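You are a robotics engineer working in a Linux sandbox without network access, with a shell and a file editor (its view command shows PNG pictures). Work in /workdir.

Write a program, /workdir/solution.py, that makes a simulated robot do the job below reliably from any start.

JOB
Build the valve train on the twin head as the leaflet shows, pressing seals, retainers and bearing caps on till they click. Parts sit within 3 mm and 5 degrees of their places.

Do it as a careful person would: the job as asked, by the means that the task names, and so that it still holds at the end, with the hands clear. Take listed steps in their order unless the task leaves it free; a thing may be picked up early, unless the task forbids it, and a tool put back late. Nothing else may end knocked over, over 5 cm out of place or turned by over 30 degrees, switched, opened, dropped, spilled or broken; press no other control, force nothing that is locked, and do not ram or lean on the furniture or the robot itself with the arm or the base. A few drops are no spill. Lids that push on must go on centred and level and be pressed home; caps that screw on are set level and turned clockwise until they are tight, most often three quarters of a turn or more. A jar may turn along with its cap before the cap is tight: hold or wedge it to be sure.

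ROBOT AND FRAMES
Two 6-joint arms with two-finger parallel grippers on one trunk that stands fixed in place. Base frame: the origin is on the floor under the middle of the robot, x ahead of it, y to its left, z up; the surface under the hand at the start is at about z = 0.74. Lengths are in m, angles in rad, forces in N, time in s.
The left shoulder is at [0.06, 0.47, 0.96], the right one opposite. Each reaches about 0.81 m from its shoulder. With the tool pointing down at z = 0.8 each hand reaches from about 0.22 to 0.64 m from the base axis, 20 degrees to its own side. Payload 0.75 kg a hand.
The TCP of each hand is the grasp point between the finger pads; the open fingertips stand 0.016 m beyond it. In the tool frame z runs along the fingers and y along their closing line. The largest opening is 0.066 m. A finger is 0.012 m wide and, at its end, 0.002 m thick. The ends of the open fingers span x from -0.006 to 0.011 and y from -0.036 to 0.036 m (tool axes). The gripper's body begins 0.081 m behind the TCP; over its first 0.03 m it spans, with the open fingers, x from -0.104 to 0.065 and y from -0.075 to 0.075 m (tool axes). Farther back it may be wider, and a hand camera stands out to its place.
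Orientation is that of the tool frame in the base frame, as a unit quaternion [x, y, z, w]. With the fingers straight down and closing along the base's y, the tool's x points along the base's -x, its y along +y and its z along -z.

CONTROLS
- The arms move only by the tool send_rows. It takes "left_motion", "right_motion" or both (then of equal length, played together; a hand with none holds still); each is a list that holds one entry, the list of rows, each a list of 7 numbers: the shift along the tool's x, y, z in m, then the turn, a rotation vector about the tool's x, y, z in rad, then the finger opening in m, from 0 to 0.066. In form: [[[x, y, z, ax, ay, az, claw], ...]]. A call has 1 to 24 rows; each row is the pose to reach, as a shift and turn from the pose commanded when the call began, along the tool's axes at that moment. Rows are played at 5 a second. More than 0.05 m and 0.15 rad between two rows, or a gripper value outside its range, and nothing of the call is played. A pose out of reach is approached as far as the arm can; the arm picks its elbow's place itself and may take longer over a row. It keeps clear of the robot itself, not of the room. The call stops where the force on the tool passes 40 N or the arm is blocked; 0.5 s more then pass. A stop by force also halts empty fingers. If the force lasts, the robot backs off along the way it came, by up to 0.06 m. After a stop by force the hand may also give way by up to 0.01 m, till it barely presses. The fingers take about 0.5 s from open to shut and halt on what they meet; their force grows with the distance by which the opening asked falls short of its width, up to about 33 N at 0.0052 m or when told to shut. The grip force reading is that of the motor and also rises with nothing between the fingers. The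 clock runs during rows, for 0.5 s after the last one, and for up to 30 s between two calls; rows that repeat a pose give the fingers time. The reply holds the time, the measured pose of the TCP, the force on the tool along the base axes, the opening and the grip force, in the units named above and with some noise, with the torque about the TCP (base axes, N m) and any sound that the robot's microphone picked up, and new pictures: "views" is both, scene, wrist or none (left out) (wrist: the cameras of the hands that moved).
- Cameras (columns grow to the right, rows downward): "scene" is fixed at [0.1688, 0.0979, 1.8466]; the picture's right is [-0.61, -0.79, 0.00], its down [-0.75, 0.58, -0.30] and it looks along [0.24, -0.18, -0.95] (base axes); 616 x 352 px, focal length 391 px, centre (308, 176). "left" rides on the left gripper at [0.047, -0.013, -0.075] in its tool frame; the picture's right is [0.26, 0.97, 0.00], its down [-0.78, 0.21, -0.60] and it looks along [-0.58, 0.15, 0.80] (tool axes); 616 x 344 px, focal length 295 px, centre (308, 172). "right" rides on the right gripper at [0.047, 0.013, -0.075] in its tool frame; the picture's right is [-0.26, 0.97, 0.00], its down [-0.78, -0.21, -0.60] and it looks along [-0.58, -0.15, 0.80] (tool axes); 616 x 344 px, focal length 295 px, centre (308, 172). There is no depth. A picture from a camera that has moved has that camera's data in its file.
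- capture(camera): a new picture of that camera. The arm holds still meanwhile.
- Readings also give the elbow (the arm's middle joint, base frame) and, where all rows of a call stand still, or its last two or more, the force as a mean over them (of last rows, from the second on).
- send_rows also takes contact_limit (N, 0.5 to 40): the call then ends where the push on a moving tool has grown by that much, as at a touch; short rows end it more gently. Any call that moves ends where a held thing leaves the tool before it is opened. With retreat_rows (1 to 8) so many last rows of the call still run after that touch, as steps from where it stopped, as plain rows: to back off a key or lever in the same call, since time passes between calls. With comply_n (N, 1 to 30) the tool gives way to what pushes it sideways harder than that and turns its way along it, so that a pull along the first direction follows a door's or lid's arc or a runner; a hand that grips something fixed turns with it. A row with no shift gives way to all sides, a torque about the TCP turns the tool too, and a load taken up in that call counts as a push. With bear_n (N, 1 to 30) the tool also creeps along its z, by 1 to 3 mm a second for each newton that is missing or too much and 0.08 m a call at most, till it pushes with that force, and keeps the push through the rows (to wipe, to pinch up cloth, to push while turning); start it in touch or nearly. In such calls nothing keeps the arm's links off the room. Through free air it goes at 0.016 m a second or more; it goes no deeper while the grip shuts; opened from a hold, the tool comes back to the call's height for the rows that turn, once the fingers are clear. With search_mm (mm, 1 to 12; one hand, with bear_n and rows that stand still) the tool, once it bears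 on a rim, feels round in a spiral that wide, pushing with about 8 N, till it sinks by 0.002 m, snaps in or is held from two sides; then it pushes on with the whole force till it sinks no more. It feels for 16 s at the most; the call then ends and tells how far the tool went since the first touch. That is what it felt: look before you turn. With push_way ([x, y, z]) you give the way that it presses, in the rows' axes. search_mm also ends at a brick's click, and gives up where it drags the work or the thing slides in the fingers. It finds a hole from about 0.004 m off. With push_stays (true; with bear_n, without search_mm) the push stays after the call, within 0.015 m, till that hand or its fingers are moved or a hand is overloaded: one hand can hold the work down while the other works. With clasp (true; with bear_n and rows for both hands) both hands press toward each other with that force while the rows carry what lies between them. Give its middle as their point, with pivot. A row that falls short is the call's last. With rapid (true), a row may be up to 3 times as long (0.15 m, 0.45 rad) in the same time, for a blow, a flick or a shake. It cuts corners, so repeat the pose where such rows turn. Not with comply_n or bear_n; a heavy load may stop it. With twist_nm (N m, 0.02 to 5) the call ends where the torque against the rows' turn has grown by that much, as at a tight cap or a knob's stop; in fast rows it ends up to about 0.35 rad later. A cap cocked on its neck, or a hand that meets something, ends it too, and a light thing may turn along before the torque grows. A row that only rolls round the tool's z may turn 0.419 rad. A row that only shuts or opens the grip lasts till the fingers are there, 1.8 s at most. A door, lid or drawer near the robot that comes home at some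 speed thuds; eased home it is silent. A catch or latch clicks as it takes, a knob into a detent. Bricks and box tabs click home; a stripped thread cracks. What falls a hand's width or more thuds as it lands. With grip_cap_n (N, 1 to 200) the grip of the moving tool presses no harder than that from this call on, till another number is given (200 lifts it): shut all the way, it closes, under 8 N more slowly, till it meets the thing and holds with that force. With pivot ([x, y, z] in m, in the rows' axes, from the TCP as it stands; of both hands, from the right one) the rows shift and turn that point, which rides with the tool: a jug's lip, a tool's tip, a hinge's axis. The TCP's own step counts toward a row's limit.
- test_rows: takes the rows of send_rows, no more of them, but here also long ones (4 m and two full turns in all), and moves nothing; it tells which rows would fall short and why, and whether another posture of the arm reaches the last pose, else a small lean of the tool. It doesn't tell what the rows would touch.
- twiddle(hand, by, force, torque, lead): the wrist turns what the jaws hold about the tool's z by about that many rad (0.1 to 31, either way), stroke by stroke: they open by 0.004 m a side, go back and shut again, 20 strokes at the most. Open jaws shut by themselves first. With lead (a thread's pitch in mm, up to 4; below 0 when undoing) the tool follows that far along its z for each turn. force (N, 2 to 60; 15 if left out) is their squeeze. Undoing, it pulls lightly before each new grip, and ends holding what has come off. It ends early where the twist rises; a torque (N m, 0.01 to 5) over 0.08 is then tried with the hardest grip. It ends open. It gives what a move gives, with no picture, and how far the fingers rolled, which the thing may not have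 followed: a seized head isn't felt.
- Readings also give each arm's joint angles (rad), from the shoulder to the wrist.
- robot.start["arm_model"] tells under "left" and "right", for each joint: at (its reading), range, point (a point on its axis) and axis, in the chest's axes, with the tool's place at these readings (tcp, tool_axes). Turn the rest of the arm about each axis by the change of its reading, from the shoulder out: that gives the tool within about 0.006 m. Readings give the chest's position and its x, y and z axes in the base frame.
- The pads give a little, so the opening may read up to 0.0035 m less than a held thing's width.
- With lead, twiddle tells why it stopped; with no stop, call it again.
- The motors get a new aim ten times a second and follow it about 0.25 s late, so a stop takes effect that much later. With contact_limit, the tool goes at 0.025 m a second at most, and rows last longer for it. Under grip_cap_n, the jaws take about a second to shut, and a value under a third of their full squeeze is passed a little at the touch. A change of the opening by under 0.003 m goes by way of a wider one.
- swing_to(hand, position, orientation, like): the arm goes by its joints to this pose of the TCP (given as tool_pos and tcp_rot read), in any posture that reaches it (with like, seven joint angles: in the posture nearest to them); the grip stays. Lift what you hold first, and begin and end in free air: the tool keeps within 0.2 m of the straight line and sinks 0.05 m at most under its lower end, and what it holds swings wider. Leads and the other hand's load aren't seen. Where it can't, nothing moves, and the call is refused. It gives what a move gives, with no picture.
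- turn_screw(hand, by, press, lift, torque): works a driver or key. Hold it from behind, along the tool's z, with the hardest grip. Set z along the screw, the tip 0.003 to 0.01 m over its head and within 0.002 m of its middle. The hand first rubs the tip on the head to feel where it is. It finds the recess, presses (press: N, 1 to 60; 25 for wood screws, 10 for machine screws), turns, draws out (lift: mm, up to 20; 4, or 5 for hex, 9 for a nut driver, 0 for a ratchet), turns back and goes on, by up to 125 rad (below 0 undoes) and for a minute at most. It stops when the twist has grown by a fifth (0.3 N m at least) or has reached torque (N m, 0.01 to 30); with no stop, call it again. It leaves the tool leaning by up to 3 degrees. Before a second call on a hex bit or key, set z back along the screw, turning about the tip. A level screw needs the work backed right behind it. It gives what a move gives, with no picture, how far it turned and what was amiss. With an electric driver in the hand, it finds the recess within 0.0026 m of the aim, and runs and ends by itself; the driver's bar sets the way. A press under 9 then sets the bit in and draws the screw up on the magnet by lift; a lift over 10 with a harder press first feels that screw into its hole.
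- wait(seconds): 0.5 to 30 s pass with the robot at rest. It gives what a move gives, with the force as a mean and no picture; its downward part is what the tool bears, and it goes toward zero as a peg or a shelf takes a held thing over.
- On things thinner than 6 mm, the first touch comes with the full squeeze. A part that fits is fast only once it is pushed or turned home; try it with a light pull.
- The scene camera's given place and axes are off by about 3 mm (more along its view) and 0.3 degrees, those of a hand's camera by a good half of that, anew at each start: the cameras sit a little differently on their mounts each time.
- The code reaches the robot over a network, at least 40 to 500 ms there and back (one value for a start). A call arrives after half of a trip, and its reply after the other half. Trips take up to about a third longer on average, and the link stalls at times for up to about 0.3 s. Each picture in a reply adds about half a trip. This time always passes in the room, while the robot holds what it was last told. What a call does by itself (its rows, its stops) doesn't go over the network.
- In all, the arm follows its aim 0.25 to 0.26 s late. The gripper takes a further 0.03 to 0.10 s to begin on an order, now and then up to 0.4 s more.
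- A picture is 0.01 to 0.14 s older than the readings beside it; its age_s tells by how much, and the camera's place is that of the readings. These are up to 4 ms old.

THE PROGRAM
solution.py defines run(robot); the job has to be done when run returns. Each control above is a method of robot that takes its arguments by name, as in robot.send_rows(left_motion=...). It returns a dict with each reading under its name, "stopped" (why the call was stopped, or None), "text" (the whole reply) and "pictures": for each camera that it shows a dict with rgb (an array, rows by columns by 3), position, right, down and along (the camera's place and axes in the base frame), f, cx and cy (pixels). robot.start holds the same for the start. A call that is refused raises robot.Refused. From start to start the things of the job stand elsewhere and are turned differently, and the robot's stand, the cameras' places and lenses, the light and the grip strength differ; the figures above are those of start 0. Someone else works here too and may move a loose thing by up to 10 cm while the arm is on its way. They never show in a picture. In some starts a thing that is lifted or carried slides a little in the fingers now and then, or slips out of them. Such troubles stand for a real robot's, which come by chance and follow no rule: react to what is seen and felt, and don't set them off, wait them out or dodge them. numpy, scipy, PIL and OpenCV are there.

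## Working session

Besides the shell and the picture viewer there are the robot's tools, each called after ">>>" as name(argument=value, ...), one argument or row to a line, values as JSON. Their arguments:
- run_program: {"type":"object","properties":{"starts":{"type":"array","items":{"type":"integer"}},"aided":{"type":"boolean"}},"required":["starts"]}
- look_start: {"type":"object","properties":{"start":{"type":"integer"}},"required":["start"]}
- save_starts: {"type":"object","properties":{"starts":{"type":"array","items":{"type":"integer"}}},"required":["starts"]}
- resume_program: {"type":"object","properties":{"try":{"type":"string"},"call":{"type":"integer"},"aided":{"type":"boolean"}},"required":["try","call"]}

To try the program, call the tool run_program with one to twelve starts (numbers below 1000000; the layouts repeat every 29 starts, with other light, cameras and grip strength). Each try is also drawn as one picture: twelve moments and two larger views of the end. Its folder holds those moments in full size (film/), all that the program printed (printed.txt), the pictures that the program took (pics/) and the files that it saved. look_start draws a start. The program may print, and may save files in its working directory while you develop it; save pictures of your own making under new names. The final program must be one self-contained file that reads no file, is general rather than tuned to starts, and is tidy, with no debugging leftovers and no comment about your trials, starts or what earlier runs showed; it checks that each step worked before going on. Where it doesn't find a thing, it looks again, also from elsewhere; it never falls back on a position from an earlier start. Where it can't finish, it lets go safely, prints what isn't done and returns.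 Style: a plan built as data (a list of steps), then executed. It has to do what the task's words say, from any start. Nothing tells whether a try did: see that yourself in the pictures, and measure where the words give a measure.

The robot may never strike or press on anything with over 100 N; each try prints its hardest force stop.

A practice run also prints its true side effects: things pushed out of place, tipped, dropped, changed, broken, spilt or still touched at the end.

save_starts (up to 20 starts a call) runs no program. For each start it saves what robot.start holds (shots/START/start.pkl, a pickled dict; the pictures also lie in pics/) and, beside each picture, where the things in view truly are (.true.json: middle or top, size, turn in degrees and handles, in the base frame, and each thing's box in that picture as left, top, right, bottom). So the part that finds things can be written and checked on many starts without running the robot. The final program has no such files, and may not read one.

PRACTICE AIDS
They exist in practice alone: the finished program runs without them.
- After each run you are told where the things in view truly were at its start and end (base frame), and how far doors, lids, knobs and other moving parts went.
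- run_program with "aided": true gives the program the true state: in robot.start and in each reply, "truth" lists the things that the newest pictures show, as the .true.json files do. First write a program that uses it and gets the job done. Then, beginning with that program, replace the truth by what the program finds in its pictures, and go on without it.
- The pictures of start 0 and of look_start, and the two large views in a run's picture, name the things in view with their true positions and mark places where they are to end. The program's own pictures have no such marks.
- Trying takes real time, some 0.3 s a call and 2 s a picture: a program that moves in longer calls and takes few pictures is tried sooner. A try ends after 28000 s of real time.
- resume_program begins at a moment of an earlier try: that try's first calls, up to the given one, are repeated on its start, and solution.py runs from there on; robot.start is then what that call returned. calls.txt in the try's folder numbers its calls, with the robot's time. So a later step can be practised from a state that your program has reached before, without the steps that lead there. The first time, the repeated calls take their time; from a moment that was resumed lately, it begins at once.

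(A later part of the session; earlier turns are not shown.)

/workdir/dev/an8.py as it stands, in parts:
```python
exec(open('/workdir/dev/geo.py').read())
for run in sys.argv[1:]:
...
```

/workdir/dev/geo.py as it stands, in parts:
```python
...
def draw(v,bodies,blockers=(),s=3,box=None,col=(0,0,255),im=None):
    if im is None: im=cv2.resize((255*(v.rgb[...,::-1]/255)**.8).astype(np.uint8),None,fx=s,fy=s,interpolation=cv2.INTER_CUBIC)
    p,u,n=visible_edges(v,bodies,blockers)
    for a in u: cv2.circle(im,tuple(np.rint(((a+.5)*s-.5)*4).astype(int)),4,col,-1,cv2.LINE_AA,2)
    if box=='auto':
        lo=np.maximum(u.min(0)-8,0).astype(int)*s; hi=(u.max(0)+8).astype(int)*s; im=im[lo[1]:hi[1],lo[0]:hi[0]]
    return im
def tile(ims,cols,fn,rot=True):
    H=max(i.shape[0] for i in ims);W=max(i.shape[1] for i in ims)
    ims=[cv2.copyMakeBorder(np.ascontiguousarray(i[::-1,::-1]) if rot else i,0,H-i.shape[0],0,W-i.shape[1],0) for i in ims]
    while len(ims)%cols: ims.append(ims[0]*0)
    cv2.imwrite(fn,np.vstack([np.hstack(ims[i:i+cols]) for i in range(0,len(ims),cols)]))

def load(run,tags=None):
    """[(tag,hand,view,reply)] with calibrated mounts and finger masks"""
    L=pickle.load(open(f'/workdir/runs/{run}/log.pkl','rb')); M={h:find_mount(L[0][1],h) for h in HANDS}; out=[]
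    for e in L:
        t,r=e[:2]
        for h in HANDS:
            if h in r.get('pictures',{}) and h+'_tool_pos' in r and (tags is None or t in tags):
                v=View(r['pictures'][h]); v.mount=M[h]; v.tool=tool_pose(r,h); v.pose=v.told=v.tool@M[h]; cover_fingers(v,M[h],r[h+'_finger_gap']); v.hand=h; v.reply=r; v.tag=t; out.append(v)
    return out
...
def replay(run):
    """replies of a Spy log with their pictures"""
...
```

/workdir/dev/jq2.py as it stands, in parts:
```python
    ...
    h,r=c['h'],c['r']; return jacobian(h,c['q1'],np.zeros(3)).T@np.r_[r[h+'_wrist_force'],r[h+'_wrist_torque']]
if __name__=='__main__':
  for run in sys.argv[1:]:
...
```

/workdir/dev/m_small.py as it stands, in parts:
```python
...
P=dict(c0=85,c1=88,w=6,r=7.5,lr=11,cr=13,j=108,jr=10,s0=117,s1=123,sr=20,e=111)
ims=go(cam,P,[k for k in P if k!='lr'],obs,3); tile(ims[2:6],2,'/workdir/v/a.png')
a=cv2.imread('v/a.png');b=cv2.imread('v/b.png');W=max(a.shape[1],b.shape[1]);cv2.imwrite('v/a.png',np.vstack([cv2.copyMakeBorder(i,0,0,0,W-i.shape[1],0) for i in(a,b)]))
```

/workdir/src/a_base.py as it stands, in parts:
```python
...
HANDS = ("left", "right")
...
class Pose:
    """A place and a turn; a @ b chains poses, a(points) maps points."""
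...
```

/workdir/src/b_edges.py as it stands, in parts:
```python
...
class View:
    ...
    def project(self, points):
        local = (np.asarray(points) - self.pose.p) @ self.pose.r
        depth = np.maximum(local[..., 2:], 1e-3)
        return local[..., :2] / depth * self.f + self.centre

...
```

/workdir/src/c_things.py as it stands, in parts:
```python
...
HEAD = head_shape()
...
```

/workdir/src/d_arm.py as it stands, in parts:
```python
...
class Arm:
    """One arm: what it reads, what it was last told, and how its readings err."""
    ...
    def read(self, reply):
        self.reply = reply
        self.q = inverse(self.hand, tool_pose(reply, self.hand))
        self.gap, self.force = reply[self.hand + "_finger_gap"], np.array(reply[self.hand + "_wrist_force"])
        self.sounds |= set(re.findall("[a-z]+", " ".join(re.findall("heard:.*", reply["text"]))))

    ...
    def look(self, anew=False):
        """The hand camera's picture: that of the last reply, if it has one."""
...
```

```bash
cd /workdir; grep -h "==\|ASTRAY\|MISHAP\|confirm\|felt\|stock\|REFUSED" runs/013_start0/notes.txt | tail -n +8 | cut -c1-130
```

```text
[14 32s] == stem seal right cost 0.53 tilt 4.0 0.64(316,-87,6|0) to [63.  0. 65.]
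[32 97s] felt [ 1.4  1.2 -1.4] [-0.3 -0.4  4.4]
[75 137s] confirm True 0.66 57.63 0.67 [-0.6  0.3  1.1  4.2 -0.6 -0. ]
[75 137s] == stem seal right cost 1.11 tilt 13.0 0.62(285,119,6|0) to [21.  0. 65.]
[102 168s] confirm True 0.55 56.26 0.69 [-1.1 -0.8  1.6  0.  -0.2  0. ]
[102 168s] == stem seal left cost 1.67 tilt 22.0 0.66(616,254,6|0) to [-21.   0.  65.]
[128 200s] confirm True 0.69 63.06 0.72 [-1.   0.2  1.4 -1.9  1.3 -0. ]
[128 200s] == stem seal left cost 3.25 tilt 13.0 0.68(318,348,12|0) to [-63.   0.  65.]
[152 232s] confirm True 0.75 65.62 0.68 [ 0.3  0.6  1.1 -0.5 -3.5 -0. ]
[152 232s] == valve spring left cost 0.81 tilt 13.0 0.66(288,276,18|1) to [-63.   0.  62.]
[187 272s] confirm False 0.61 48.8 0.94 [ 3.8 -2.1 -5.7 -0.9 -2.2 -0. ]
[187 272s] == valve spring left cost 1.21 tilt 22.0 0.39(495,299,14|15) to [-21.   0.  62.]
[188 277s] ASTRAY it is not where it was seen
[190 285s] == valve spring left cost 1.66 tilt 22.0 0.45(516,238,16|8) to [-21.   0.  62.]
[229 329s] confirm False 0.58 49.65 0.93 [ 2.9 -2.9 -4.6 -1.9 -2.2  0. ]
[229 329s] == valve spring left cost 2.03 tilt 30.0 0.56(576,290,19|14) to [21.  0. 62.]
[230 334s] == valve spring left cost 2.69 tilt 30.0 0.64(569,281,20|4) to [21.  0. 62.]
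[256 373s] felt [ 4.6 -8.1 -2. ] [-7.4  7.2 -0.4]
[285 400s] felt [ 2.  -3.3  2.2] [ 0.3 -0.1  0.8]
[311 436s] felt [  6.8 -10.6  -4.9] [ 8.2 -7.7  7.1]
[316 442s] confirm False 0.39 41.38 0.72 [0.1 2.7 5.7 0.5 0.4 0. ]
[316 442s] == valve spring right cost 3.33 tilt 30.0 0.42(357,206,16|18) to [63.  0. 62.]
[328 464s] ASTRAY the fingers met something on their way down
[332 479s] == valve spring left cost 4.71 tilt 37.0 0.50(358,205,16|5) to [63.  0. 62.]
[368 524s] confirm False 0.55 33.22 0.95 [-0.2 -2.4 -3.1 -3.   0.9 -0. ]
[368 524s] == spring retainer right cost 0.88 tilt 4.0 0.63(353,-25,5|0) to [63.  0. 95.]
[401 566s] confirm True 0.88 106.64 0.92 [ 0.3  0.3 -1.1 -0.1  0.   0. ]
[401 566s] == spring retainer right cost 1.43 tilt 13.0 0.60(370,84,5|0) to [-21.   0.  95.]
[426 595s] confirm True 0.93 99.36 0.9 [ 0.6  0.2 -1.7 -0.5  1.7 -0. ]
[426 595s] == spring retainer left cost 2.66 tilt 13.0 0.73(376,317,10|0) to [-63.   0.  95.]
[445 623s] confirm True 0.91 101.55 0.9 [ 0.6 -0.2 -1.6  1.   1.4 -0. ]
[445 623s] == spring retainer right cost 4.54 tilt 22.0 0.65(584,-77,5|0) to [21.  0. 95.]
[464 651s] confirm True 0.92 99.39 0.91 [ 0.7  0.5 -1.1 -1.3  1.  -0. ]
[464 651s] == cam housing right cost 1.1 tilt 13.0 0.74(340,-332,25|1) to [ 0.   0.  81.5]
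[499 696s] confirm False 0.75 251.87 0.92 [-0.8 -1.2  0.8 -0.2  0.6 -0.1]
[499 696s] == tappet left cost 2.19 tilt 13.0 0.94(439,318,17|0) to [-63.   0.  86.]
[517 724s] confirm False 0.92 78.27 1.0 [ 0.   0.7 -0.7  0.8  0.4 -0. ]
[517 724s] == tappet right cost 1.45 tilt 4.0 0.59(331,26,12|1) to [63.  0. 86.]
[536 752s] confirm False 0.83 70.81 0.96 [ 0.8 -0.2  2.4 -0.2 -0.7  0. ]
[536 752s] == tappet left cost 2.85 tilt 22.0 0.80(283,191,12|0) to [-21.   0.  86.]
[557 782s] confirm False 0.93 82.7 0.99 [ 1.5 -0.6 -1.6  0.  -0.3 -0. ]
[557 782s] == tappet left cost 3.92 tilt 30.0 0.77(397,416,12|0) to [21.  0. 86.]
[575 810s] confirm False 0.9 66.48 0.99 [ 0.8 -0.1  0.   0.4 -1.7  0. ]
[575 810s] == camshaft right cost 0.86 tilt 13.0 0.49(446,-358,32|0) to [  0.    0.  123.7]
[599 845s] confirm False 0.47 86.87 0.26 [ 0.5 -0.6  2.2 -4.  -0.1 -0.3]
[599 845s] == bearing cap right cost 0.37 tilt 4.0 0.63(546,-332,10|0) to [ 98.2   0.  123.7]
[612 883s] felt [-1.1  0.2 11.7] [21.1  6.   9. ]
[626 911s] felt [-0.2  0.3 12.6] [10.1  8.4  9.1]
[637 938s] felt [-0.2  2.  12.8] [11.6  9.7  9.9]
[647 951s] MISHAP it does not go into its seat
[647 951s] == bearing cap right cost 0.56 tilt 4.0 0.71(546,-332,9|0) to [ 98.2   0.  123.7]
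[665 988s] felt [-0.7  5.3 11.8] [-10.  -13.9  12.1]
[679 1016s] felt [-1.   3.6 12. ] [10.5 -0.3 11.1]
[693 1044s] felt [-1.3  6.2 12. ] [-3.1 -5.1  8.7]
[703 1057s] MISHAP it does not go into its seat
[703 1057s] == bearing cap right cost 3.89 tilt 22.0 0.73(546,-332,9|0) to [ 98.2   0.  123.7]
[720 1095s] felt [-0.6  0.1  5. ] [20.4  1.5  8.7]
[735 1115s] felt [ 0.7  4.6 -1.2] [-4.8 -3.4 -0.7]
[751 1135s] felt [ 0.9  4.4 -1.3] [-1.2 -0.9  5.5]
[762 1150s] MISHAP it does not go into its seat
[762 1150s] == bearing cap right cost 4.31 tilt 13.0 0.64(546,-332,9|0) to [ 98.2   0.  123.7]
[784 1175s] confirm True 0.88 150.92 0.98 [-0.1 -0.7 -0.8 -1.5  0.6  0.1]
[784 1175s] == bearing cap right cost 1.46 tilt 22.0 0.53(627,-152,10|0) to [35.5  0.  74. ]
[799 1203s] == bearing cap left cost 0.66 tilt 13.0 0.62(355,0,9|0) to [-98.2   0.  123.7]
[824 1236s] confirm True 0.93 159.36 0.97 [ 0.3 -0.7 -1.6 -1.2 -0.5 -0.1]
```

```bash
cd /workdir; cat > dev/mk_view.py <<'E'
exec(open('/workdir/dev/geo.py').read())
def shape_of(n): v=globals()[n]; return getattr(v,'shape',v)
class Run:
    def __init__(s,run):
        s.name=run; s.L=replay(run); s.M=pickle.load(open(f'/workdir/runs/{run}/marks.pkl','rb')); s.head=Pose(*s.M['head'])
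        R=type('R',(),dict(start=s.L[0][2])); s.arms={h:Arm(R,h) for h in HANDS}
        for a,e in zip(s.arms.values(),s.M['errors']): a.errors=e
    def view(s,n,hand=None):
        r=s.L[n][2]; hand=hand or list(r['pictures'])[0]; a=s.arms[hand]; a.read(r); v=a.look(); v.reply=r; v.n=n; v.tool=a.pose
        for m in s.M['marks']:
            if m[0]==n: v.mat=m[4]
        return v
    def marks(s,n): return [([(shape_of(a),Pose(p,r)) for a,p,r in m[5]],[(shape_of(a),Pose(p,r)) for a,p,r in m[6]]) for m in s.M['marks'] if m[0]==n]
    def picture(s,n,sc=1,crop=None):
        v=s.view(n); im=cv2.resize((255*(v.rgb[...,::-1]/255)**.8).astype(np.uint8),None,fx=sc,fy=sc,interpolation=cv2.INTER_CUBIC); c=None
        for B,K in s.marks(n):
            im=draw(v,B,K,sc,None,(0,0,255) if len(B)==1 and B[0][0] is not HEAD else (0,255,0),im)
            if len(B)==1 and B[0][0] is not HEAD: c=v.project(B[0][1](np.mean(B[0][0].bounds,0)))
        if crop:
            c=np.clip(c if c is not None else (308,172),(crop[0]/2,crop[1]/2),(616-crop[0]/2,344-crop[1]/2)); x,y=((c-np.array(crop)/2)*sc).astype(int); im=im[y:y+int(crop[1]*sc),x:x+int(crop[0]*sc)]
        im=np.ascontiguousarray(im[::-1,::-1]); cv2.putText(im,f'{s.name[9:]}:{n}',(3,13),0,.45,(0,255,255),1); return im
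if __name__=='__main__':
    # out cols scale crop run:call,call ...
    cols,sc=int(sys.argv[1]),float(sys.argv[2]); crop=tuple(map(int,sys.argv[3].split('x'))) if 'x' in sys.argv[3] else None; ims=[]
    for a in sys.argv[4:]:
        run,calls=a.split(':'); R=Run(run.replace('_','_start')); ims+=[R.picture(int(n),sc,crop) for n in calls.split(',')]
    tile(ims,cols,'/workdir/v/a.png',rot=False)
E
awk -F'[][ ]' '$2>=599 && $2<=612 || $2>=703 && $2<=737' runs/013_start0/notes.txt | cut -c1-140
```

```text
[599 845s] head 0.68 428.16 [-0.   0.6 -0.4  0.4 -0.1 -0. ]
[599 845s] confirm False 0.47 86.87 0.26 [ 0.5 -0.6  2.2 -4.  -0.1 -0.3]
[599 845s] == bearing cap right cost 0.37 tilt 4.0 0.63(546,-332,10|0) to [ 98.2   0.  123.7]
[599 845s] travel right 0.95 19 5.72
[600 850s] spot 0.63(546,-332,10|0) -> 0.71(547,-333,10|1)
[600 850s] change [ 0.5 -0.4 -0.5 -0.2 -0.6 -0.1]
[601 851s] mouth 0.84 187.36 0.7 [ 0.5 -0.3 -0.6 -0.5 -0.5 -0.2]
[604 854s] at [ 1.   1.  -0.2] [-6.8 -3.   0.1]
[605 856s] shut 50.8 [-1.2  1.  -0.7]
[606 858s] travel right 0.95 19 3.0
[607 862s] hold 0.72 139.68 [-1.4 -0.1  0.3  0.5 -0.7  0.3]
[607 862s] head 0.44 464.6 [-0.2  0.2  0.5 -0.6 -0.  -0. ]
[608 864s] hold 0.7 137.9 [ 0.1  0.  -0.2 -0.3  0.2 -0.2]
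[608 864s] head 0.45 498.81 [ 0.3 -0.1  0.7  0.   0.   0.1]
[608 864s] centre [[-0.9 -0.3 -3.5] [-1.  -0.5 -3.5]]
[609 865s] centre [[-0.4  0.  -2. ] [-0.4 -0.1 -2. ]]
[610 865s] lower 7.37 [ 0.6  0.3 11.6] [ 0.7  0.8 14.4]
[611 866s] lower 2.93 [ 0.5  0.7 11.5] [-1.5 -2.1 15.9]
[612 883s]   ! None the right tool went since the first touch: [-0.002, -0.0005, 0.0]
[612 883s] felt [-1.1  0.2 11.7] [21.1  6.   9. ]
[703 1057s] MISHAP it does not go into its seat
[703 1057s] == bearing cap right cost 3.89 tilt 22.0 0.73(546,-332,9|0) to [ 98.2   0.  123.7]
[703 1057s] travel right 0.84 6 3.0
[704 1059s] spot 0.73(546,-332,9|0) -> 0.64(547,-332,9|2)
[704 1059s] change [ 1.3 -0.1  0.1 -0.9 -1.7  0.2]
[705 1060s] mouth 0.83 189.93 0.53 [ 0.3 -0.5 -0.4 -0.6  0.2 -0.6]
[706 1062s] at [-0.5 -0.7 -0.5] [-5.1 -1.8  2. ]
[707 1063s] shut 51.1 [-1.5 -1.7 -0.7]
[708 1064s] travel right 0.95 21 3.0
[709 1070s] hold 0.54 105.66 [-0.3 -0.3  0.2 -0.3 -9.5  0.1]
[709 1070s] head 0.45 264.41 [-0.3 -0.9  2.7 -0.9 -0.2 -0.1]
[710 1071s] hold 0.55 108.46 [-0.4  0.2  0.7 -0.3 -0.  -0.2]
[710 1071s] head 0.49 437.82 [-0.4  0.6 -1.9  0.6 -0.1 -0.1]
[710 1071s] centre [[ 1.6  0.6 -4.3] [ 1.5  0.2 -4.3]]
[711 1072s] centre [[-1.3 -1.1 -3.7] [-1.4 -1.3 -4. ]]
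[712 1073s] centre [[ 0.4  1.2 -0.3] [ 0.5  1.4 -0.3]]
[713 1074s] centre [[0.7 1.1 1.2] [0.7 1.3 1.1]]
[714 1074s] centre [[-0.3 -0.6  1.2] [-0.4 -0.8  0.9]]
[715 1075s] centre [[-0.8 -0.3  1.1] [-0.9 -0.3  0.9]]
[717 1077s] lower 5.31 [ 0.8 -0.6  6.6] [ 8.8  6.4 -2.1]
[718 1078s] lower 1.91 [ 0.8 -0.4  5.3] [-0.3 -1.4  7.4]
[719 1078s] lower -1.5 [ 1.  -0.3  5. ] [-0.4 -2.  14. ]
[720 1095s]   ! None the right tool went since the first touch: [-0.0021, 0.0005, 0.0]
[720 1095s] felt [-0.6  0.1  5. ] [20.4  1.5  8.7]
[723 1098s] travel right 0.95 4 3.0
[724 1100s] hold 0.59 116.31 [-0.1  0.1  0.2 -0.1 -0.  -0.1]
[724 1100s] head 0.56 447.47 [ 0.4 -1.2 -0.6  0.1  0.2  0.1]
[725 1101s] hold 0.55 109.37 [ 0.  -0.   0.  -0.1  0.1 -0.1]
[725 1101s] head 0.56 467.7 [-0.4  0.2 -0.1  0.1 -0.  -0.1]
[725 1101s] centre [[-1.6 -0.9 -4. ] [-1.7 -1.  -4.1]]
[726 1102s] centre [[ 1.1  0.4 -1.1] [ 1.1  0.2 -0.8]]
[727 1102s] centre [[1.8 0.5 1.8] [1.8 0.5 2.2]]
[728 1103s] centre [[-0.5  0.   2.1] [-0.5  0.1  2.2]]
[729 1104s] centre [[1.  1.3 1.9] [1.  1.3 2.2]]
[730 1105s] centre [[ 0.8 -0.   0.7] [ 0.8 -0.   1. ]]
[732 1106s] lower 6.33 [1.2 0.6 7.3] [ 9.4  7.  -1.3]
[733 1107s] lower 2.42 [1.6 0.5 4.9] [-2.4 -1.7  4.8]
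[734 1108s] lower -1.5 [2.3 1.7 4.7] [ 0.2 -0.4  8.2]
[735 1115s]   ! stopped in row 5 (right hand): it sank and bears again, or is held from two sides; the commanded pose is now the measured on
[735 1115s] felt [ 0.7  4.6 -1.2] [-4.8 -3.4 -0.7]
[736 1115s] lower -1.5 [1.6 0.4 3.1] [-4.7 -3.8 -1.4]
```

```bash
cd /workdir; ls; ls src dev runs; wc -l src/*.py; cat mk.sh
```

```text
dev
mk.sh
old
pics
runs
shots
solution.py
src
start0
v
dev:
an1.py
an2.py
an3.py
an4.py
an5.py
an6.py
an7.py
an8.py
ba0.py
body.txt
crop.py
err0.py
exp1.py
exp2.py
exp3.py
exp4.py
finger.py
finger2.py
finger3.py
fric.py
fric2.py
geo.py
headobs.pkl
jq.py
jq2.py
kin.py
layouts.py
m_body.py
m_head.py
m_head2.py
m_housing.py
m_small.py
mk_view.py
mont.py
pic.py
survey.py
survey2.py
sv.py
t1.py
t10.py
t2.py
t3.py
t4.py
t5.py
t6.py
t7.py
t8.py
t9.py
t_plan.py
x2.py
x3.py
xlib.py
zoom.py

runs:
003_start3
004_start0
005_start0
006_start11
006_start23
006_start6
006_start9
007_start0
008_start0
008_start11
008_start19
008_start23
009_start0
009_start19
010_start0
011_start0
012_start1
012_start13
012_start17
012_start18
012_start20
012_start21
012_start22
012_start28
012_start3
012_start4
012_start6
012_start9
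013_start0
013_start17
013_start2
013_start9

src:
a_base.py
b_edges.py
b_hand.py
c_things.py
d_arm.py
e_space.py
f_head.py
g_world.py
h_find.py
i_place.py
j_carry.py
k_plan.py
    98 src/a_base.py
   348 src/b_edges.py
    49 src/b_hand.py
   231 src/c_things.py
   230 src/d_arm.py
   284 src/e_space.py
    82 src/f_head.py
    93 src/g_world.py
   217 src/h_find.py
   165 src/i_place.py
   325 src/j_carry.py
    62 src/k_plan.py
  2184 total
#!/bin/sh
cd /workdir
if [ "$1" = final ]; then cat src/*.py | grep -v '^ *\(note\|mark\)(' > solution.py
else cat src/*.py dev/x3.py $1 > solution.py; echo 'run=spied(run)' >> solution.py; fi
python -c "import solution"; date
```

```bash
cd /workdir; cat src/a_base.py src/b_edges.py src/b_hand.py
```

```text
import itertools
import math
import re
from collections import namedtuple
from functools import cached_property

import cv2
import numpy as np
from scipy.optimize import least_squares, linear_sum_assignment
from scipy.spatial.transform import Rotation

cv2.setNumThreads(1)
MM = 1e-3
DEG = math.pi / 180
EX, EY, EZ = np.eye(3)
HANDS = ("left", "right")


# ---------------------------------------------------------------- geometry

def turn(vector):
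    return cv2.Rodrigues(np.asarray(vector, float).reshape(3, 1))[0]


def turn_of(matrix):
    return Rotation.from_matrix(matrix).as_rotvec()


def about_z(angle):
    c, s = math.cos(angle), math.sin(angle)
    return np.array([[c, -s, 0], [s, c, 0], [0, 0, 1.0]])


def about_y(angle):
    c, s = math.cos(angle), math.sin(angle)
    return np.array([[c, 0, s], [0, 1, 0], [-s, 0, c]])


def norm(vector):
    return float(np.linalg.norm(vector))


def unit(vector):
    return np.asarray(vector, float) / (np.linalg.norm(vector, axis=-1, keepdims=True) + 1e-12)


def wrap(angle):
    return (angle + math.pi) % (2 * math.pi) - math.pi


def turn_between(a, b):
    """The shortest turn that takes the direction a to the direction b."""
    axis = np.cross(a, b)
    if norm(axis) < 1e-9:
        axis = np.cross(a, EX if abs(a[0]) < 0.9 else EY) * 1e-9
    return turn(axis / norm(axis) * math.atan2(norm(axis), np.dot(a, b)))


def angle_between(a, b):
    return math.atan2(norm(np.cross(a, b)), np.dot(a, b))


class Pose:
    """A place and a turn; a @ b chains poses, a(points) maps points."""

    def __init__(self, p=(0, 0, 0), r=None):
        self.p = np.array(p, float)
        self.r = np.eye(3) if r is None else np.array(r, float)

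    def __matmul__(self, other):
        return Pose(self.p + self.r @ other.p, self.r @ other.r)

    def __call__(self, points):
        return np.asarray(points) @ self.r.T + self.p

    @property
    def inv(self):
        return Pose(-self.p @ self.r, self.r.T)

    @property
    def yaw(self):
        return math.atan2(self.r[1, 0], self.r[0, 0])

    def shifted(self, shift):
        return Pose(self.p + shift, self.r)

    def nudged(self, step, pivot=None):
        """Shifted by step[:3] and turned by step[3:] about the pivot, in outer axes."""
        pivot = self.p if pivot is None else pivot
        r = turn(step[3:])
        return Pose(pivot + r @ (self.p - pivot) + step[:3], r @ self.r)

    def step_from(self, other):
        return np.r_[self.p - other.p, turn_of(self.r @ other.r.T)]


def level(x, y, z, yaw=0.0):
    return Pose((x, y, z), about_z(yaw))


# ---------------------------------------------------------------- wire models

class Shape:
    """Sample points along a thing's edges, and the solids that hide them. Given in mm."""

    def __init__(self, spacing=2.0):
        self.spacing = spacing
        self.points, self.tangents = np.zeros((0, 3)), np.zeros((0, 3))
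        self.boxes, self.rods, self.flanks = [], [], []

    def _add(self, points, tangents):
        self.points = np.vstack([self.points, points * MM])
        self.tangents = np.vstack([self.tangents, unit(tangents)])

    def _along(self, a, b):
        n = max(2, int(round(norm(b - a) / self.spacing)))
        return a + np.outer((np.arange(n) + 0.5) / n, b - a)

    def line(self, a, b):
        a, b = np.array(a, float), np.array(b, float)
        points = self._along(a, b)
        self._add(points, np.tile(b - a, (len(points), 1)))

    def rectangle(self, x0, x1, y0, y1, z):
        corners = [(x0, y0, z), (x1, y0, z), (x1, y1, z), (x0, y1, z)]
        for i in range(4):
            self.line(corners[i - 1], corners[i])

    def ring(self, centre, radius, axes=(EX, EY), arc=(0, 360)):
        n = max(10, int(round(radius * (arc[1] - arc[0]) * DEG / self.spacing * 1.3)))
        a = (arc[0] + (np.arange(n) + 0.5) / n * (arc[1] - arc[0]))[:, None] * DEG
        u, v = axes
        self._add(np.array(centre) + radius * (np.cos(a) * u + np.sin(a) * v), np.cos(a) * v - np.sin(a) * u)

    def box(self, x0, x1, y0, y1, z0, z1, edges=""):
        """A solid block; edges names those that show: t(op), b(ottom), u(pright)."""
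        self.boxes.append(np.sort([[x0, y0, z0], [x1, y1, z1]], axis=0) * MM)
        if "t" in edges:
            self.rectangle(x0, x1, y0, y1, z1)
        if "b" in edges:
            self.rectangle(x0, x1, y0, y1, z0)
        if "u" in edges:
            for x in (x0, x1):
                for y in (y0, y1):
                    self.line((x, y, z0), (x, y, z1))

    def rod(self, a, b, radius, edges="s"):
        """A solid cylinder; edges names those that show: s(ides), its ends a and b."""
        a, b = np.array(a, float), np.array(b, float)
        axis = unit(b - a)
        self.rods.append(np.r_[a * MM, axis, norm(b - a) * MM, radius * MM])
        u = unit(np.cross(EY, axis))
        for name, end in (("a", a), ("b", b)):
            if name in edges:
                self.ring(end, radius, (u, np.cross(axis, u)))
        if "s" in edges:
            self.flanks.append((self._along(a, b) * MM, axis, radius * MM))

    def outline(self, eye):
        """Edge points and their directions as seen from eye, in the shape's own frame."""
        points, tangents = [self.points], [self.tangents]
        for spine, axis, radius in self.flanks:
            across = eye - spine[0] - axis * np.dot(eye - spine[0], axis)
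            far = norm(across)
            if far > 1.5 * radius:
                toward, aside = across / far * radius ** 2 / far, np.cross(axis, across / far)
                aside = aside * radius * math.sqrt(1 - (radius / far) ** 2)
                points += [spine + toward + aside, spine + toward - aside]
                tangents += [np.tile(axis, (2 * len(spine), 1))]
        return np.vstack(points), np.vstack(tangents)

    def front(self, points, eye, grow=0.0):
        """How far along the way from each point to the eye (own frame) the last solid ends; -1 where none is met."""
        way = eye - points
        spans = [(np.zeros((1, len(points))), np.full((1, len(points)), -1.0))]
        if self.boxes:
            boxes = np.array(self.boxes)
            inverse = 1 / np.where(abs(way) < 1e-9, 1e-9, way)
            t0 = (boxes[:, None, 0] - grow - points) * inverse
            t1 = (boxes[:, None, 1] + grow - points) * inverse
            spans.append((np.minimum(t0, t1).max(2), np.maximum(t0, t1).min(2)))
        if self.rods:
            rods = np.array(self.rods)
            axis, length, radius = rods[:, 3:6], rods[:, 6:7], rods[:, 7:8] + grow
            offset = points - rods[:, None, :3]
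            h, dh = np.einsum("kni,ki->kn", offset, axis), axis @ way.T
            dh = np.where(abs(dh) < 1e-9, 1e-9, dh)
            a = (way ** 2).sum(1) - dh ** 2 + 1e-12
            b = np.einsum("kni,ni->kn", offset, way) - h * dh
            root = np.sqrt(np.maximum(b * b - a * ((offset ** 2).sum(2) - h * h - radius ** 2), 0))
            t0, t1 = (-grow - h) / dh, (length + grow - h) / dh
            spans.append((np.maximum((-b - root) / a, np.minimum(t0, t1)), np.minimum((root - b) / a, np.maximum(t0, t1))))
        enter, leave = (np.vstack(ends) for ends in zip(*spans))
        return np.where(np.maximum(enter, 0) < np.minimum(leave, 1), leave, -1).max(0)

    def distance(self, points):
        """How far each point (own frame) lies outside the solids."""
        nearest = np.full(len(points), np.inf)
        for low, high in self.boxes:
            nearest = np.minimum(nearest, outside(np.maximum(low - points, points - high)))
        for rod in self.rods:
            offset = points - rod[:3]
            h = offset @ rod[3:6]
            aside = np.sqrt(np.maximum((offset ** 2).sum(1) - h * h, 0))
            nearest = np.minimum(nearest, outside(np.c_[aside - rod[7], np.maximum(-h, h - rod[6])]))
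        return nearest

    @cached_property
    def bounds(self):
        corners = [corner for box in self.boxes for corner in box]
        for rod in self.rods:
            width = rod[7] * np.sqrt(np.maximum(1 - rod[3:6] ** 2, 0))
            corners += [end + side * width for end in (rod[:3], rod[:3] + rod[6] * rod[3:6]) for side in (1, -1)]
        return np.min(corners, 0), np.max(corners, 0)


def outside(excess):
    return np.sqrt((np.maximum(excess, 0) ** 2).sum(1)) + np.minimum(excess.max(1), 0)


def hidden(points, eye, bodies, grow=0.0):
    """Which points lie behind or in one of the bodies (shape, pose)."""
    result = np.zeros(len(points), bool)
    for shape, pose in bodies:
        back = pose.inv
        result |= shape.front(back(points), back(eye), grow) >= 0
    return result


# ---------------------------------------------------------------- pictures

MAT_COLOUR = np.array([100.0, 130.0, 165.0])


def ramp(value, zero, one):
    return np.clip((value - zero) / (one - zero), 0, 1)


def contrast(tone, a, b):
    return (tone[..., a] - tone[..., b]) / (tone[..., a] + tone[..., b] + 20)


# Paints: each turns a picture in nominal light, with so many pixels to the metre, into one that brings something out.

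def plain(tone, scale):
    return tone


def lightened(tone, scale):
    return 23 * np.sqrt(tone)


def rubber_edges(tone, scale):
    light = lightened(tone, scale)
    return np.dstack([2.2 * (light[..., 1] - light[..., 2]), 0.8 * light[..., 1]])


def rubber(tone, scale):
    return ramp(contrast(tone, 1, 2), -0.06, 0.03) * ramp(contrast(tone, 1, 0), 0.06, 0.14)


def coil(tone, scale):
    """The blue of springs, closed up between the coils."""
    size = int(np.clip(11 * MM * scale, 3, 35)) | 1
    blue = (255 * ramp(contrast(tone, 2, 1), 0.14, 0.25)).astype(np.uint8)
    closed = cv2.morphologyEx(blue, cv2.MORPH_CLOSE, cv2.getStructuringElement(cv2.MORPH_ELLIPSE, (size, size)))
    return closed.astype(np.float32) / 255


def coil_edges(tone, scale):
    return 80 * cv2.GaussianBlur(coil(tone, scale), (0, 0), 0.7)


def black(tone, scale):
    return ramp(tone[..., 2], 140, 105) * ramp(contrast(tone, 2, 0), 0.23, 0.18) * ramp(contrast(tone, 1, 2), 0.03, 0)


def grey(tone, scale):
    return ramp(contrast(tone, 2, 0), 0.2, 0.14)


def white(tone, scale):
    return grey(tone, scale) * ramp(tone[..., 1], 140, 180)


def brass(tone, scale):
    return ramp(contrast(tone, 0, 2), 0.08, 0.2) * (tone[..., 0] > 0.9 * tone[..., 1])


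class View:
    """A picture with its camera's pose (x right, y down, z along)."""

    def __init__(self, picture):
        self.rgb = np.asarray(picture["rgb"], np.uint8)
        self.f = float(picture["f"])
        self.centre = np.array([picture["cx"] - 0.5, picture["cy"] - 0.5])
        u, _, v = np.linalg.svd(np.array([picture["right"], picture["down"], picture["along"]], float).T)
        self.pose = Pose(picture["position"], u @ v)
        self.covered = np.zeros(self.rgb.shape[:2], np.uint8)
        self.mat = MAT_COLOUR

    def project(self, points):
        local = (np.asarray(points) - self.pose.p) @ self.pose.r
        depth = np.maximum(local[..., 2:], 1e-3)
        return local[..., :2] / depth * self.f + self.centre

    def scale(self, point):
        """Pixels to the metre at a point."""
        return self.f / max((point - self.pose.p) @ self.pose.r[:, 2], 0.02)

    def ray(self, pixels):
        flat = (np.asarray(pixels, float) - self.centre) / self.f
        return np.concatenate([flat, np.ones(flat.shape[:-1] + (1,))], -1) @ self.pose.r.T

    def at_height(self, pixels, z):
        rays = self.ray(pixels)
        return self.pose.p + rays * (z - self.pose.p[2]) / np.minimum(rays[..., 2:], -1e-3)

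    def open_at(self, pixels, margin=2):
        """Which pixels lie in the picture and are not behind a finger."""
        h, w = self.covered.shape
        u, v = np.moveaxis(np.rint(np.clip(pixels, -1, 1e4)).astype(int), -1, 0)
        inside = (u >= margin) & (v >= margin) & (u < w - margin) & (v < h - margin)
        return inside & (self.covered[np.clip(v, 0, h - 1), np.clip(u, 0, w - 1)] == 0)

    def shows(self, points, margin=2):
        return self.open_at(self.project(points), margin)

    def painted(self, paint, scale, low=(0, 0), high=(None, None)):
        tone = self.rgb[low[1]:high[1], low[0]:high[0]] * (MAT_COLOUR / self.mat).astype(np.float32)
        return paint(cv2.GaussianBlur(tone, (0, 0), 0.7), scale)

    def sample(self, pixels, paint, scale):
        """The painted picture at the pixels (rows, ..., 2)."""
        flat, size, margin = pixels.reshape(-1, 2), np.array(self.rgb.shape[1::-1]), 4 + 8 * MM * scale
        low = np.clip(flat.min(0) - margin, 0, size - 2).astype(int)
        image = self.painted(paint, scale, low, np.clip(flat.max(0) + margin, low + 2, size).astype(int))
        places = (pixels - low).astype(np.float32).reshape(len(pixels), -1, 2)
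        found = cv2.remap(image, places, None, cv2.INTER_LINEAR, borderMode=cv2.BORDER_REPLICATE)
        return found.reshape(pixels.shape[:-1] + image.shape[2:])

    def balance(self, usual):
        """Takes the mat's colour as the measure of the light; the usual one where little mat shows."""
        pixels = self.rgb[::4, ::4][self.covered[::4, ::4] == 0] + 1.0
        red, green, blue = pixels.T
        matlike = (blue > 1.35 * red) & (blue < 2.2 * red) & (blue > 1.1 * green) & (blue < 1.5 * green) & (green > 60)
        self.mat = np.median(pixels[matlike], 0) if matlike.sum() > 500 else usual


def edge_profiles(view, pixels, normals, reach, paint, scale):
    """How strong an edge lies across each normal, at whole pixels from -reach to reach."""
    spots = pixels[:, None] + np.arange(-reach - 1, reach + 2)[:, None] * normals[:, None]
    lanes = spots[:, :, None] + np.array([-1, 0, 1])[:, None] * (normals[:, ::-1] * (1, -1))[:, None, None]
    values = view.sample(lanes, paint, scale).reshape(lanes.shape[:3] + (-1,))
    ahead, aside = values[:, 2:] - values[:, :-2], values[:, :, 2] - values[:, :, 0]
    across = np.sqrt(((3 * ahead[:, :, 0] + 10 * ahead[:, :, 1] + 3 * ahead[:, :, 2]) ** 2).mean(2)) / 32
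    along = np.sqrt(((3 * aside[:, :-2] + 10 * aside[:, 1:-1] + 3 * aside[:, 2:]) ** 2).mean(2)) / 32
    return across, (along < 0.55 * across + 0.5) & view.open_at(spots[:, 1:-1], 1)


def find_edges(view, pixels, normals, reach, paint, scale, keep=3):
    """The few strongest edges along each normal: their offsets (px) and strengths (0 to 1)."""
    strength, valid = edge_profiles(view, pixels, normals, reach + 1, paint, scale)
    before, here, after = strength[:, :-2], strength[:, 1:-1], strength[:, 2:]
    peaks = np.where((here >= before) & (here > after) & valid[:, 1:-1] & (here > 2.5), here, 0)
    offsets = np.arange(-reach, reach + 1) + 0.5 * (after - before) / np.maximum(2 * here - before - after, 1e-3)
    best = np.argsort(-peaks, 1)[:, :keep]
    peaks = np.take_along_axis(peaks, best, 1)
    weights = np.minimum(peaks / 12, 1) * np.sqrt(peaks / (peaks[:, :1] + 1e-6))
    return np.where(peaks > 0, np.take_along_axis(offsets, best, 1), 99), weights


def visible_edges(view, bodies, blockers=()):
    """The edge points of the bodies (shape, pose) that the view shows, with their normals in it."""
    eye = view.pose.p
    points, tangents = [], []
    for shape, pose in bodies:
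        p, t = shape.outline(pose.inv(eye))
        points.append(pose(p))
        tangents.append(t @ pose.r.T)
    points, tangents = np.vstack(points), np.vstack(tangents)
    keep = view.shows(points, 3)
    points, tangents = points[keep], tangents[keep]
    for group, grow in ((bodies, -0.35 * MM), (blockers, 1.2 * MM)):
        keep = ~hidden(points, eye, group, grow)
        points, tangents = points[keep], tangents[keep]
    pixels = view.project(points)
    ahead = view.project(points + 0.1 * MM * tangents) - pixels
    normals = unit(ahead)[:, ::-1] * (1, -1)
    heading = np.rint(np.arctan2(normals[:, 1], normals[:, 0]) * 4 / math.pi) % 4
    cells = np.floor(pixels / 2.5) @ (4, 4000) + heading
    keep = np.unique(cells, return_index=True)[1]
    return points[keep], pixels[keep], normals[keep]


def edge_jacobian(view, points, normals, pivot):
    """Pixels along each normal for a shift of the points and a turn about the pivot."""
    local = (points - view.pose.p) @ view.pose.r
    slope = np.c_[normals, -(normals * local[:, :2]).sum(1) / local[:, 2]] * (view.f / local[:, 2:])
    slope = slope @ view.pose.r.T
    return np.c_[slope, np.cross(points - pivot, slope)]


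def spread(shift, tilt, spin=None, height=None):
    """The weight matrix of a guess that is good to so many mm and degrees."""
    sigma = np.r_[np.array([shift, shift, shift if height is None else height]) * MM,
                  np.array([tilt, tilt, tilt if spin is None else spin]) * DEG]
    return np.diag(sigma ** -2.0)


class Fit:
    """Where a thing's edges fit best, how well, and how sure that is."""

    def __init__(self, pose, share=0.0, count=0, weight=None, cost=0.0):
        self.pose, self.share, self.count, self.cost = pose, share, count, cost
        self.weight = np.zeros((6, 6)) if weight is None else weight


def fit_edges(views, shapes, guess, prior, reaches=(6, 3, 2), blockers=(), anchor=None, paint=plain):
    """Moves a rigid group of shapes (shape, pose in the group) till its edges lie on the views' edges."""
    pose, anchor = guess, anchor or guess
    result = Fit(pose)
    for reach in reaches:
        rows, offsets, strengths = [], [], []
        for view in views:
            points, pixels, normals = visible_edges(view, [(s, pose @ p) for s, p in shapes], blockers)
            if len(points):
                found, strength = find_edges(view, pixels, normals, reach, paint, view.scale(pose.p))
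                rows.append(edge_jacobian(view, points, normals, pose.p))
                offsets.append(found)
                strengths.append(strength)
        if sum(map(len, rows)) < 6:
            return Fit(pose)
        rows, offsets, strengths = np.vstack(rows), np.vstack(offsets), np.vstack(strengths)
        drift, step = pose.step_from(anchor), np.zeros(6)
        for scale in np.geomspace(0.7 * reach, max(0.5, 0.15 * reach), 6):
            miss = offsets - (rows @ step)[:, None]
            votes = strengths * np.exp(-0.5 * (miss / scale) ** 2)
            votes /= (votes.sum(1, keepdims=True) + 0.15) * max(scale, 0.8) ** 2
            weight = rows.T @ (rows * votes.sum(1)[:, None])
            step += np.linalg.solve(weight + prior, rows.T @ (votes * miss).sum(1) - prior @ (drift + step))
        miss = offsets - (rows @ step)[:, None]
        hits = (np.minimum(2 * strengths, 1) * np.exp(-0.5 * (miss / 0.8) ** 2)).max(1)
        pose = pose.nudged(step)
        result = Fit(pose, hits.mean(), hits.sum(), weight, (drift + step) @ prior @ (drift + step))
    return result


# ---------------------------------------------------------------- the gripper as its camera sees it

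OPEN = 66 * MM
TIP = 16.3 * MM
# Corners of a finger in the tool frame (mm), y counted outward from its half of the opening.
FAR_TIP, NEAR_TIP, HEEL = (-1.4, 0, 16.3), (8.35, 0, 16.3), (8.35, 2, 16.3)
FAR_ROOT, NEAR_ROOT = (-23.8, 6.3, -45.8), (17.9, 22.6, -30.8)
FINGER_HULLS = (
    [FAR_TIP, NEAR_TIP, HEEL, (-28, 7.5, -58), (-28, 30, -58), (20.5, 28.5, -44), (18, 6, -44)],
    [(21 + 10.3 * math.cos(a), y, -52.5 + 10.3 * math.sin(a)) for a in np.arange(16) * math.pi / 8 for y in (9.5, 25)]
    + [(-28, 9.5, -58), (-28, 30, -58), (28, 30, -62), (-28, 9.5, -85), (-28, 40, -85)])


def on_finger(corners, side, gap):
    return (np.array(corners, float) + (0, gap / MM / 2, 0)) * (1, side, 1)


def finger_edges(gap):
    shape = Shape(1.0)
    for side in (1, -1):
        for a, b, end in ((FAR_TIP, FAR_ROOT, 0.75), (FAR_TIP, NEAR_TIP, 0.9), (HEEL, NEAR_ROOT, 0.75)):
            a, b = on_finger([a, b], side, gap)
            shape.line(a + 0.07 * (b - a), a + end * (b - a))
    return shape


def cover_fingers(view, mount, gap):
    """Marks the pixels that the fingers hide."""
    for side in (1, -1):
        for hull in FINGER_HULLS:
            local = mount.inv(on_finger(hull, side, gap) * MM)
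            pixels = local[:, :2] / np.maximum(local[:, 2:], 4 * MM) * view.f + view.centre
            cv2.fillConvexPoly(view.covered, cv2.convexHull(np.rint(pixels).astype(np.int32)), 1)
    view.covered = cv2.dilate(view.covered, np.ones((5, 5), np.uint8))


def tool_pose(reply, hand):
    return Pose(reply[hand + "_tool_pos"], Rotation.from_quat(reply[hand + "_tcp_rot"]).as_matrix())


def find_mount(reply, hand):
    """The camera's pose in the tool frame, set right by where it sees the fingers."""
    view = View(reply["pictures"][hand])
    view.pose = tool_pose(reply, hand).inv @ view.pose
    edges = finger_edges(reply[hand + "_finger_gap"])
    fit = fit_edges([view], [(edges, Pose())], Pose(), spread(2, 0.15), (16, 10, 5, 3, 2))
    return fit.pose.inv @ view.pose if fit.share > 0.5 else view.pose
```

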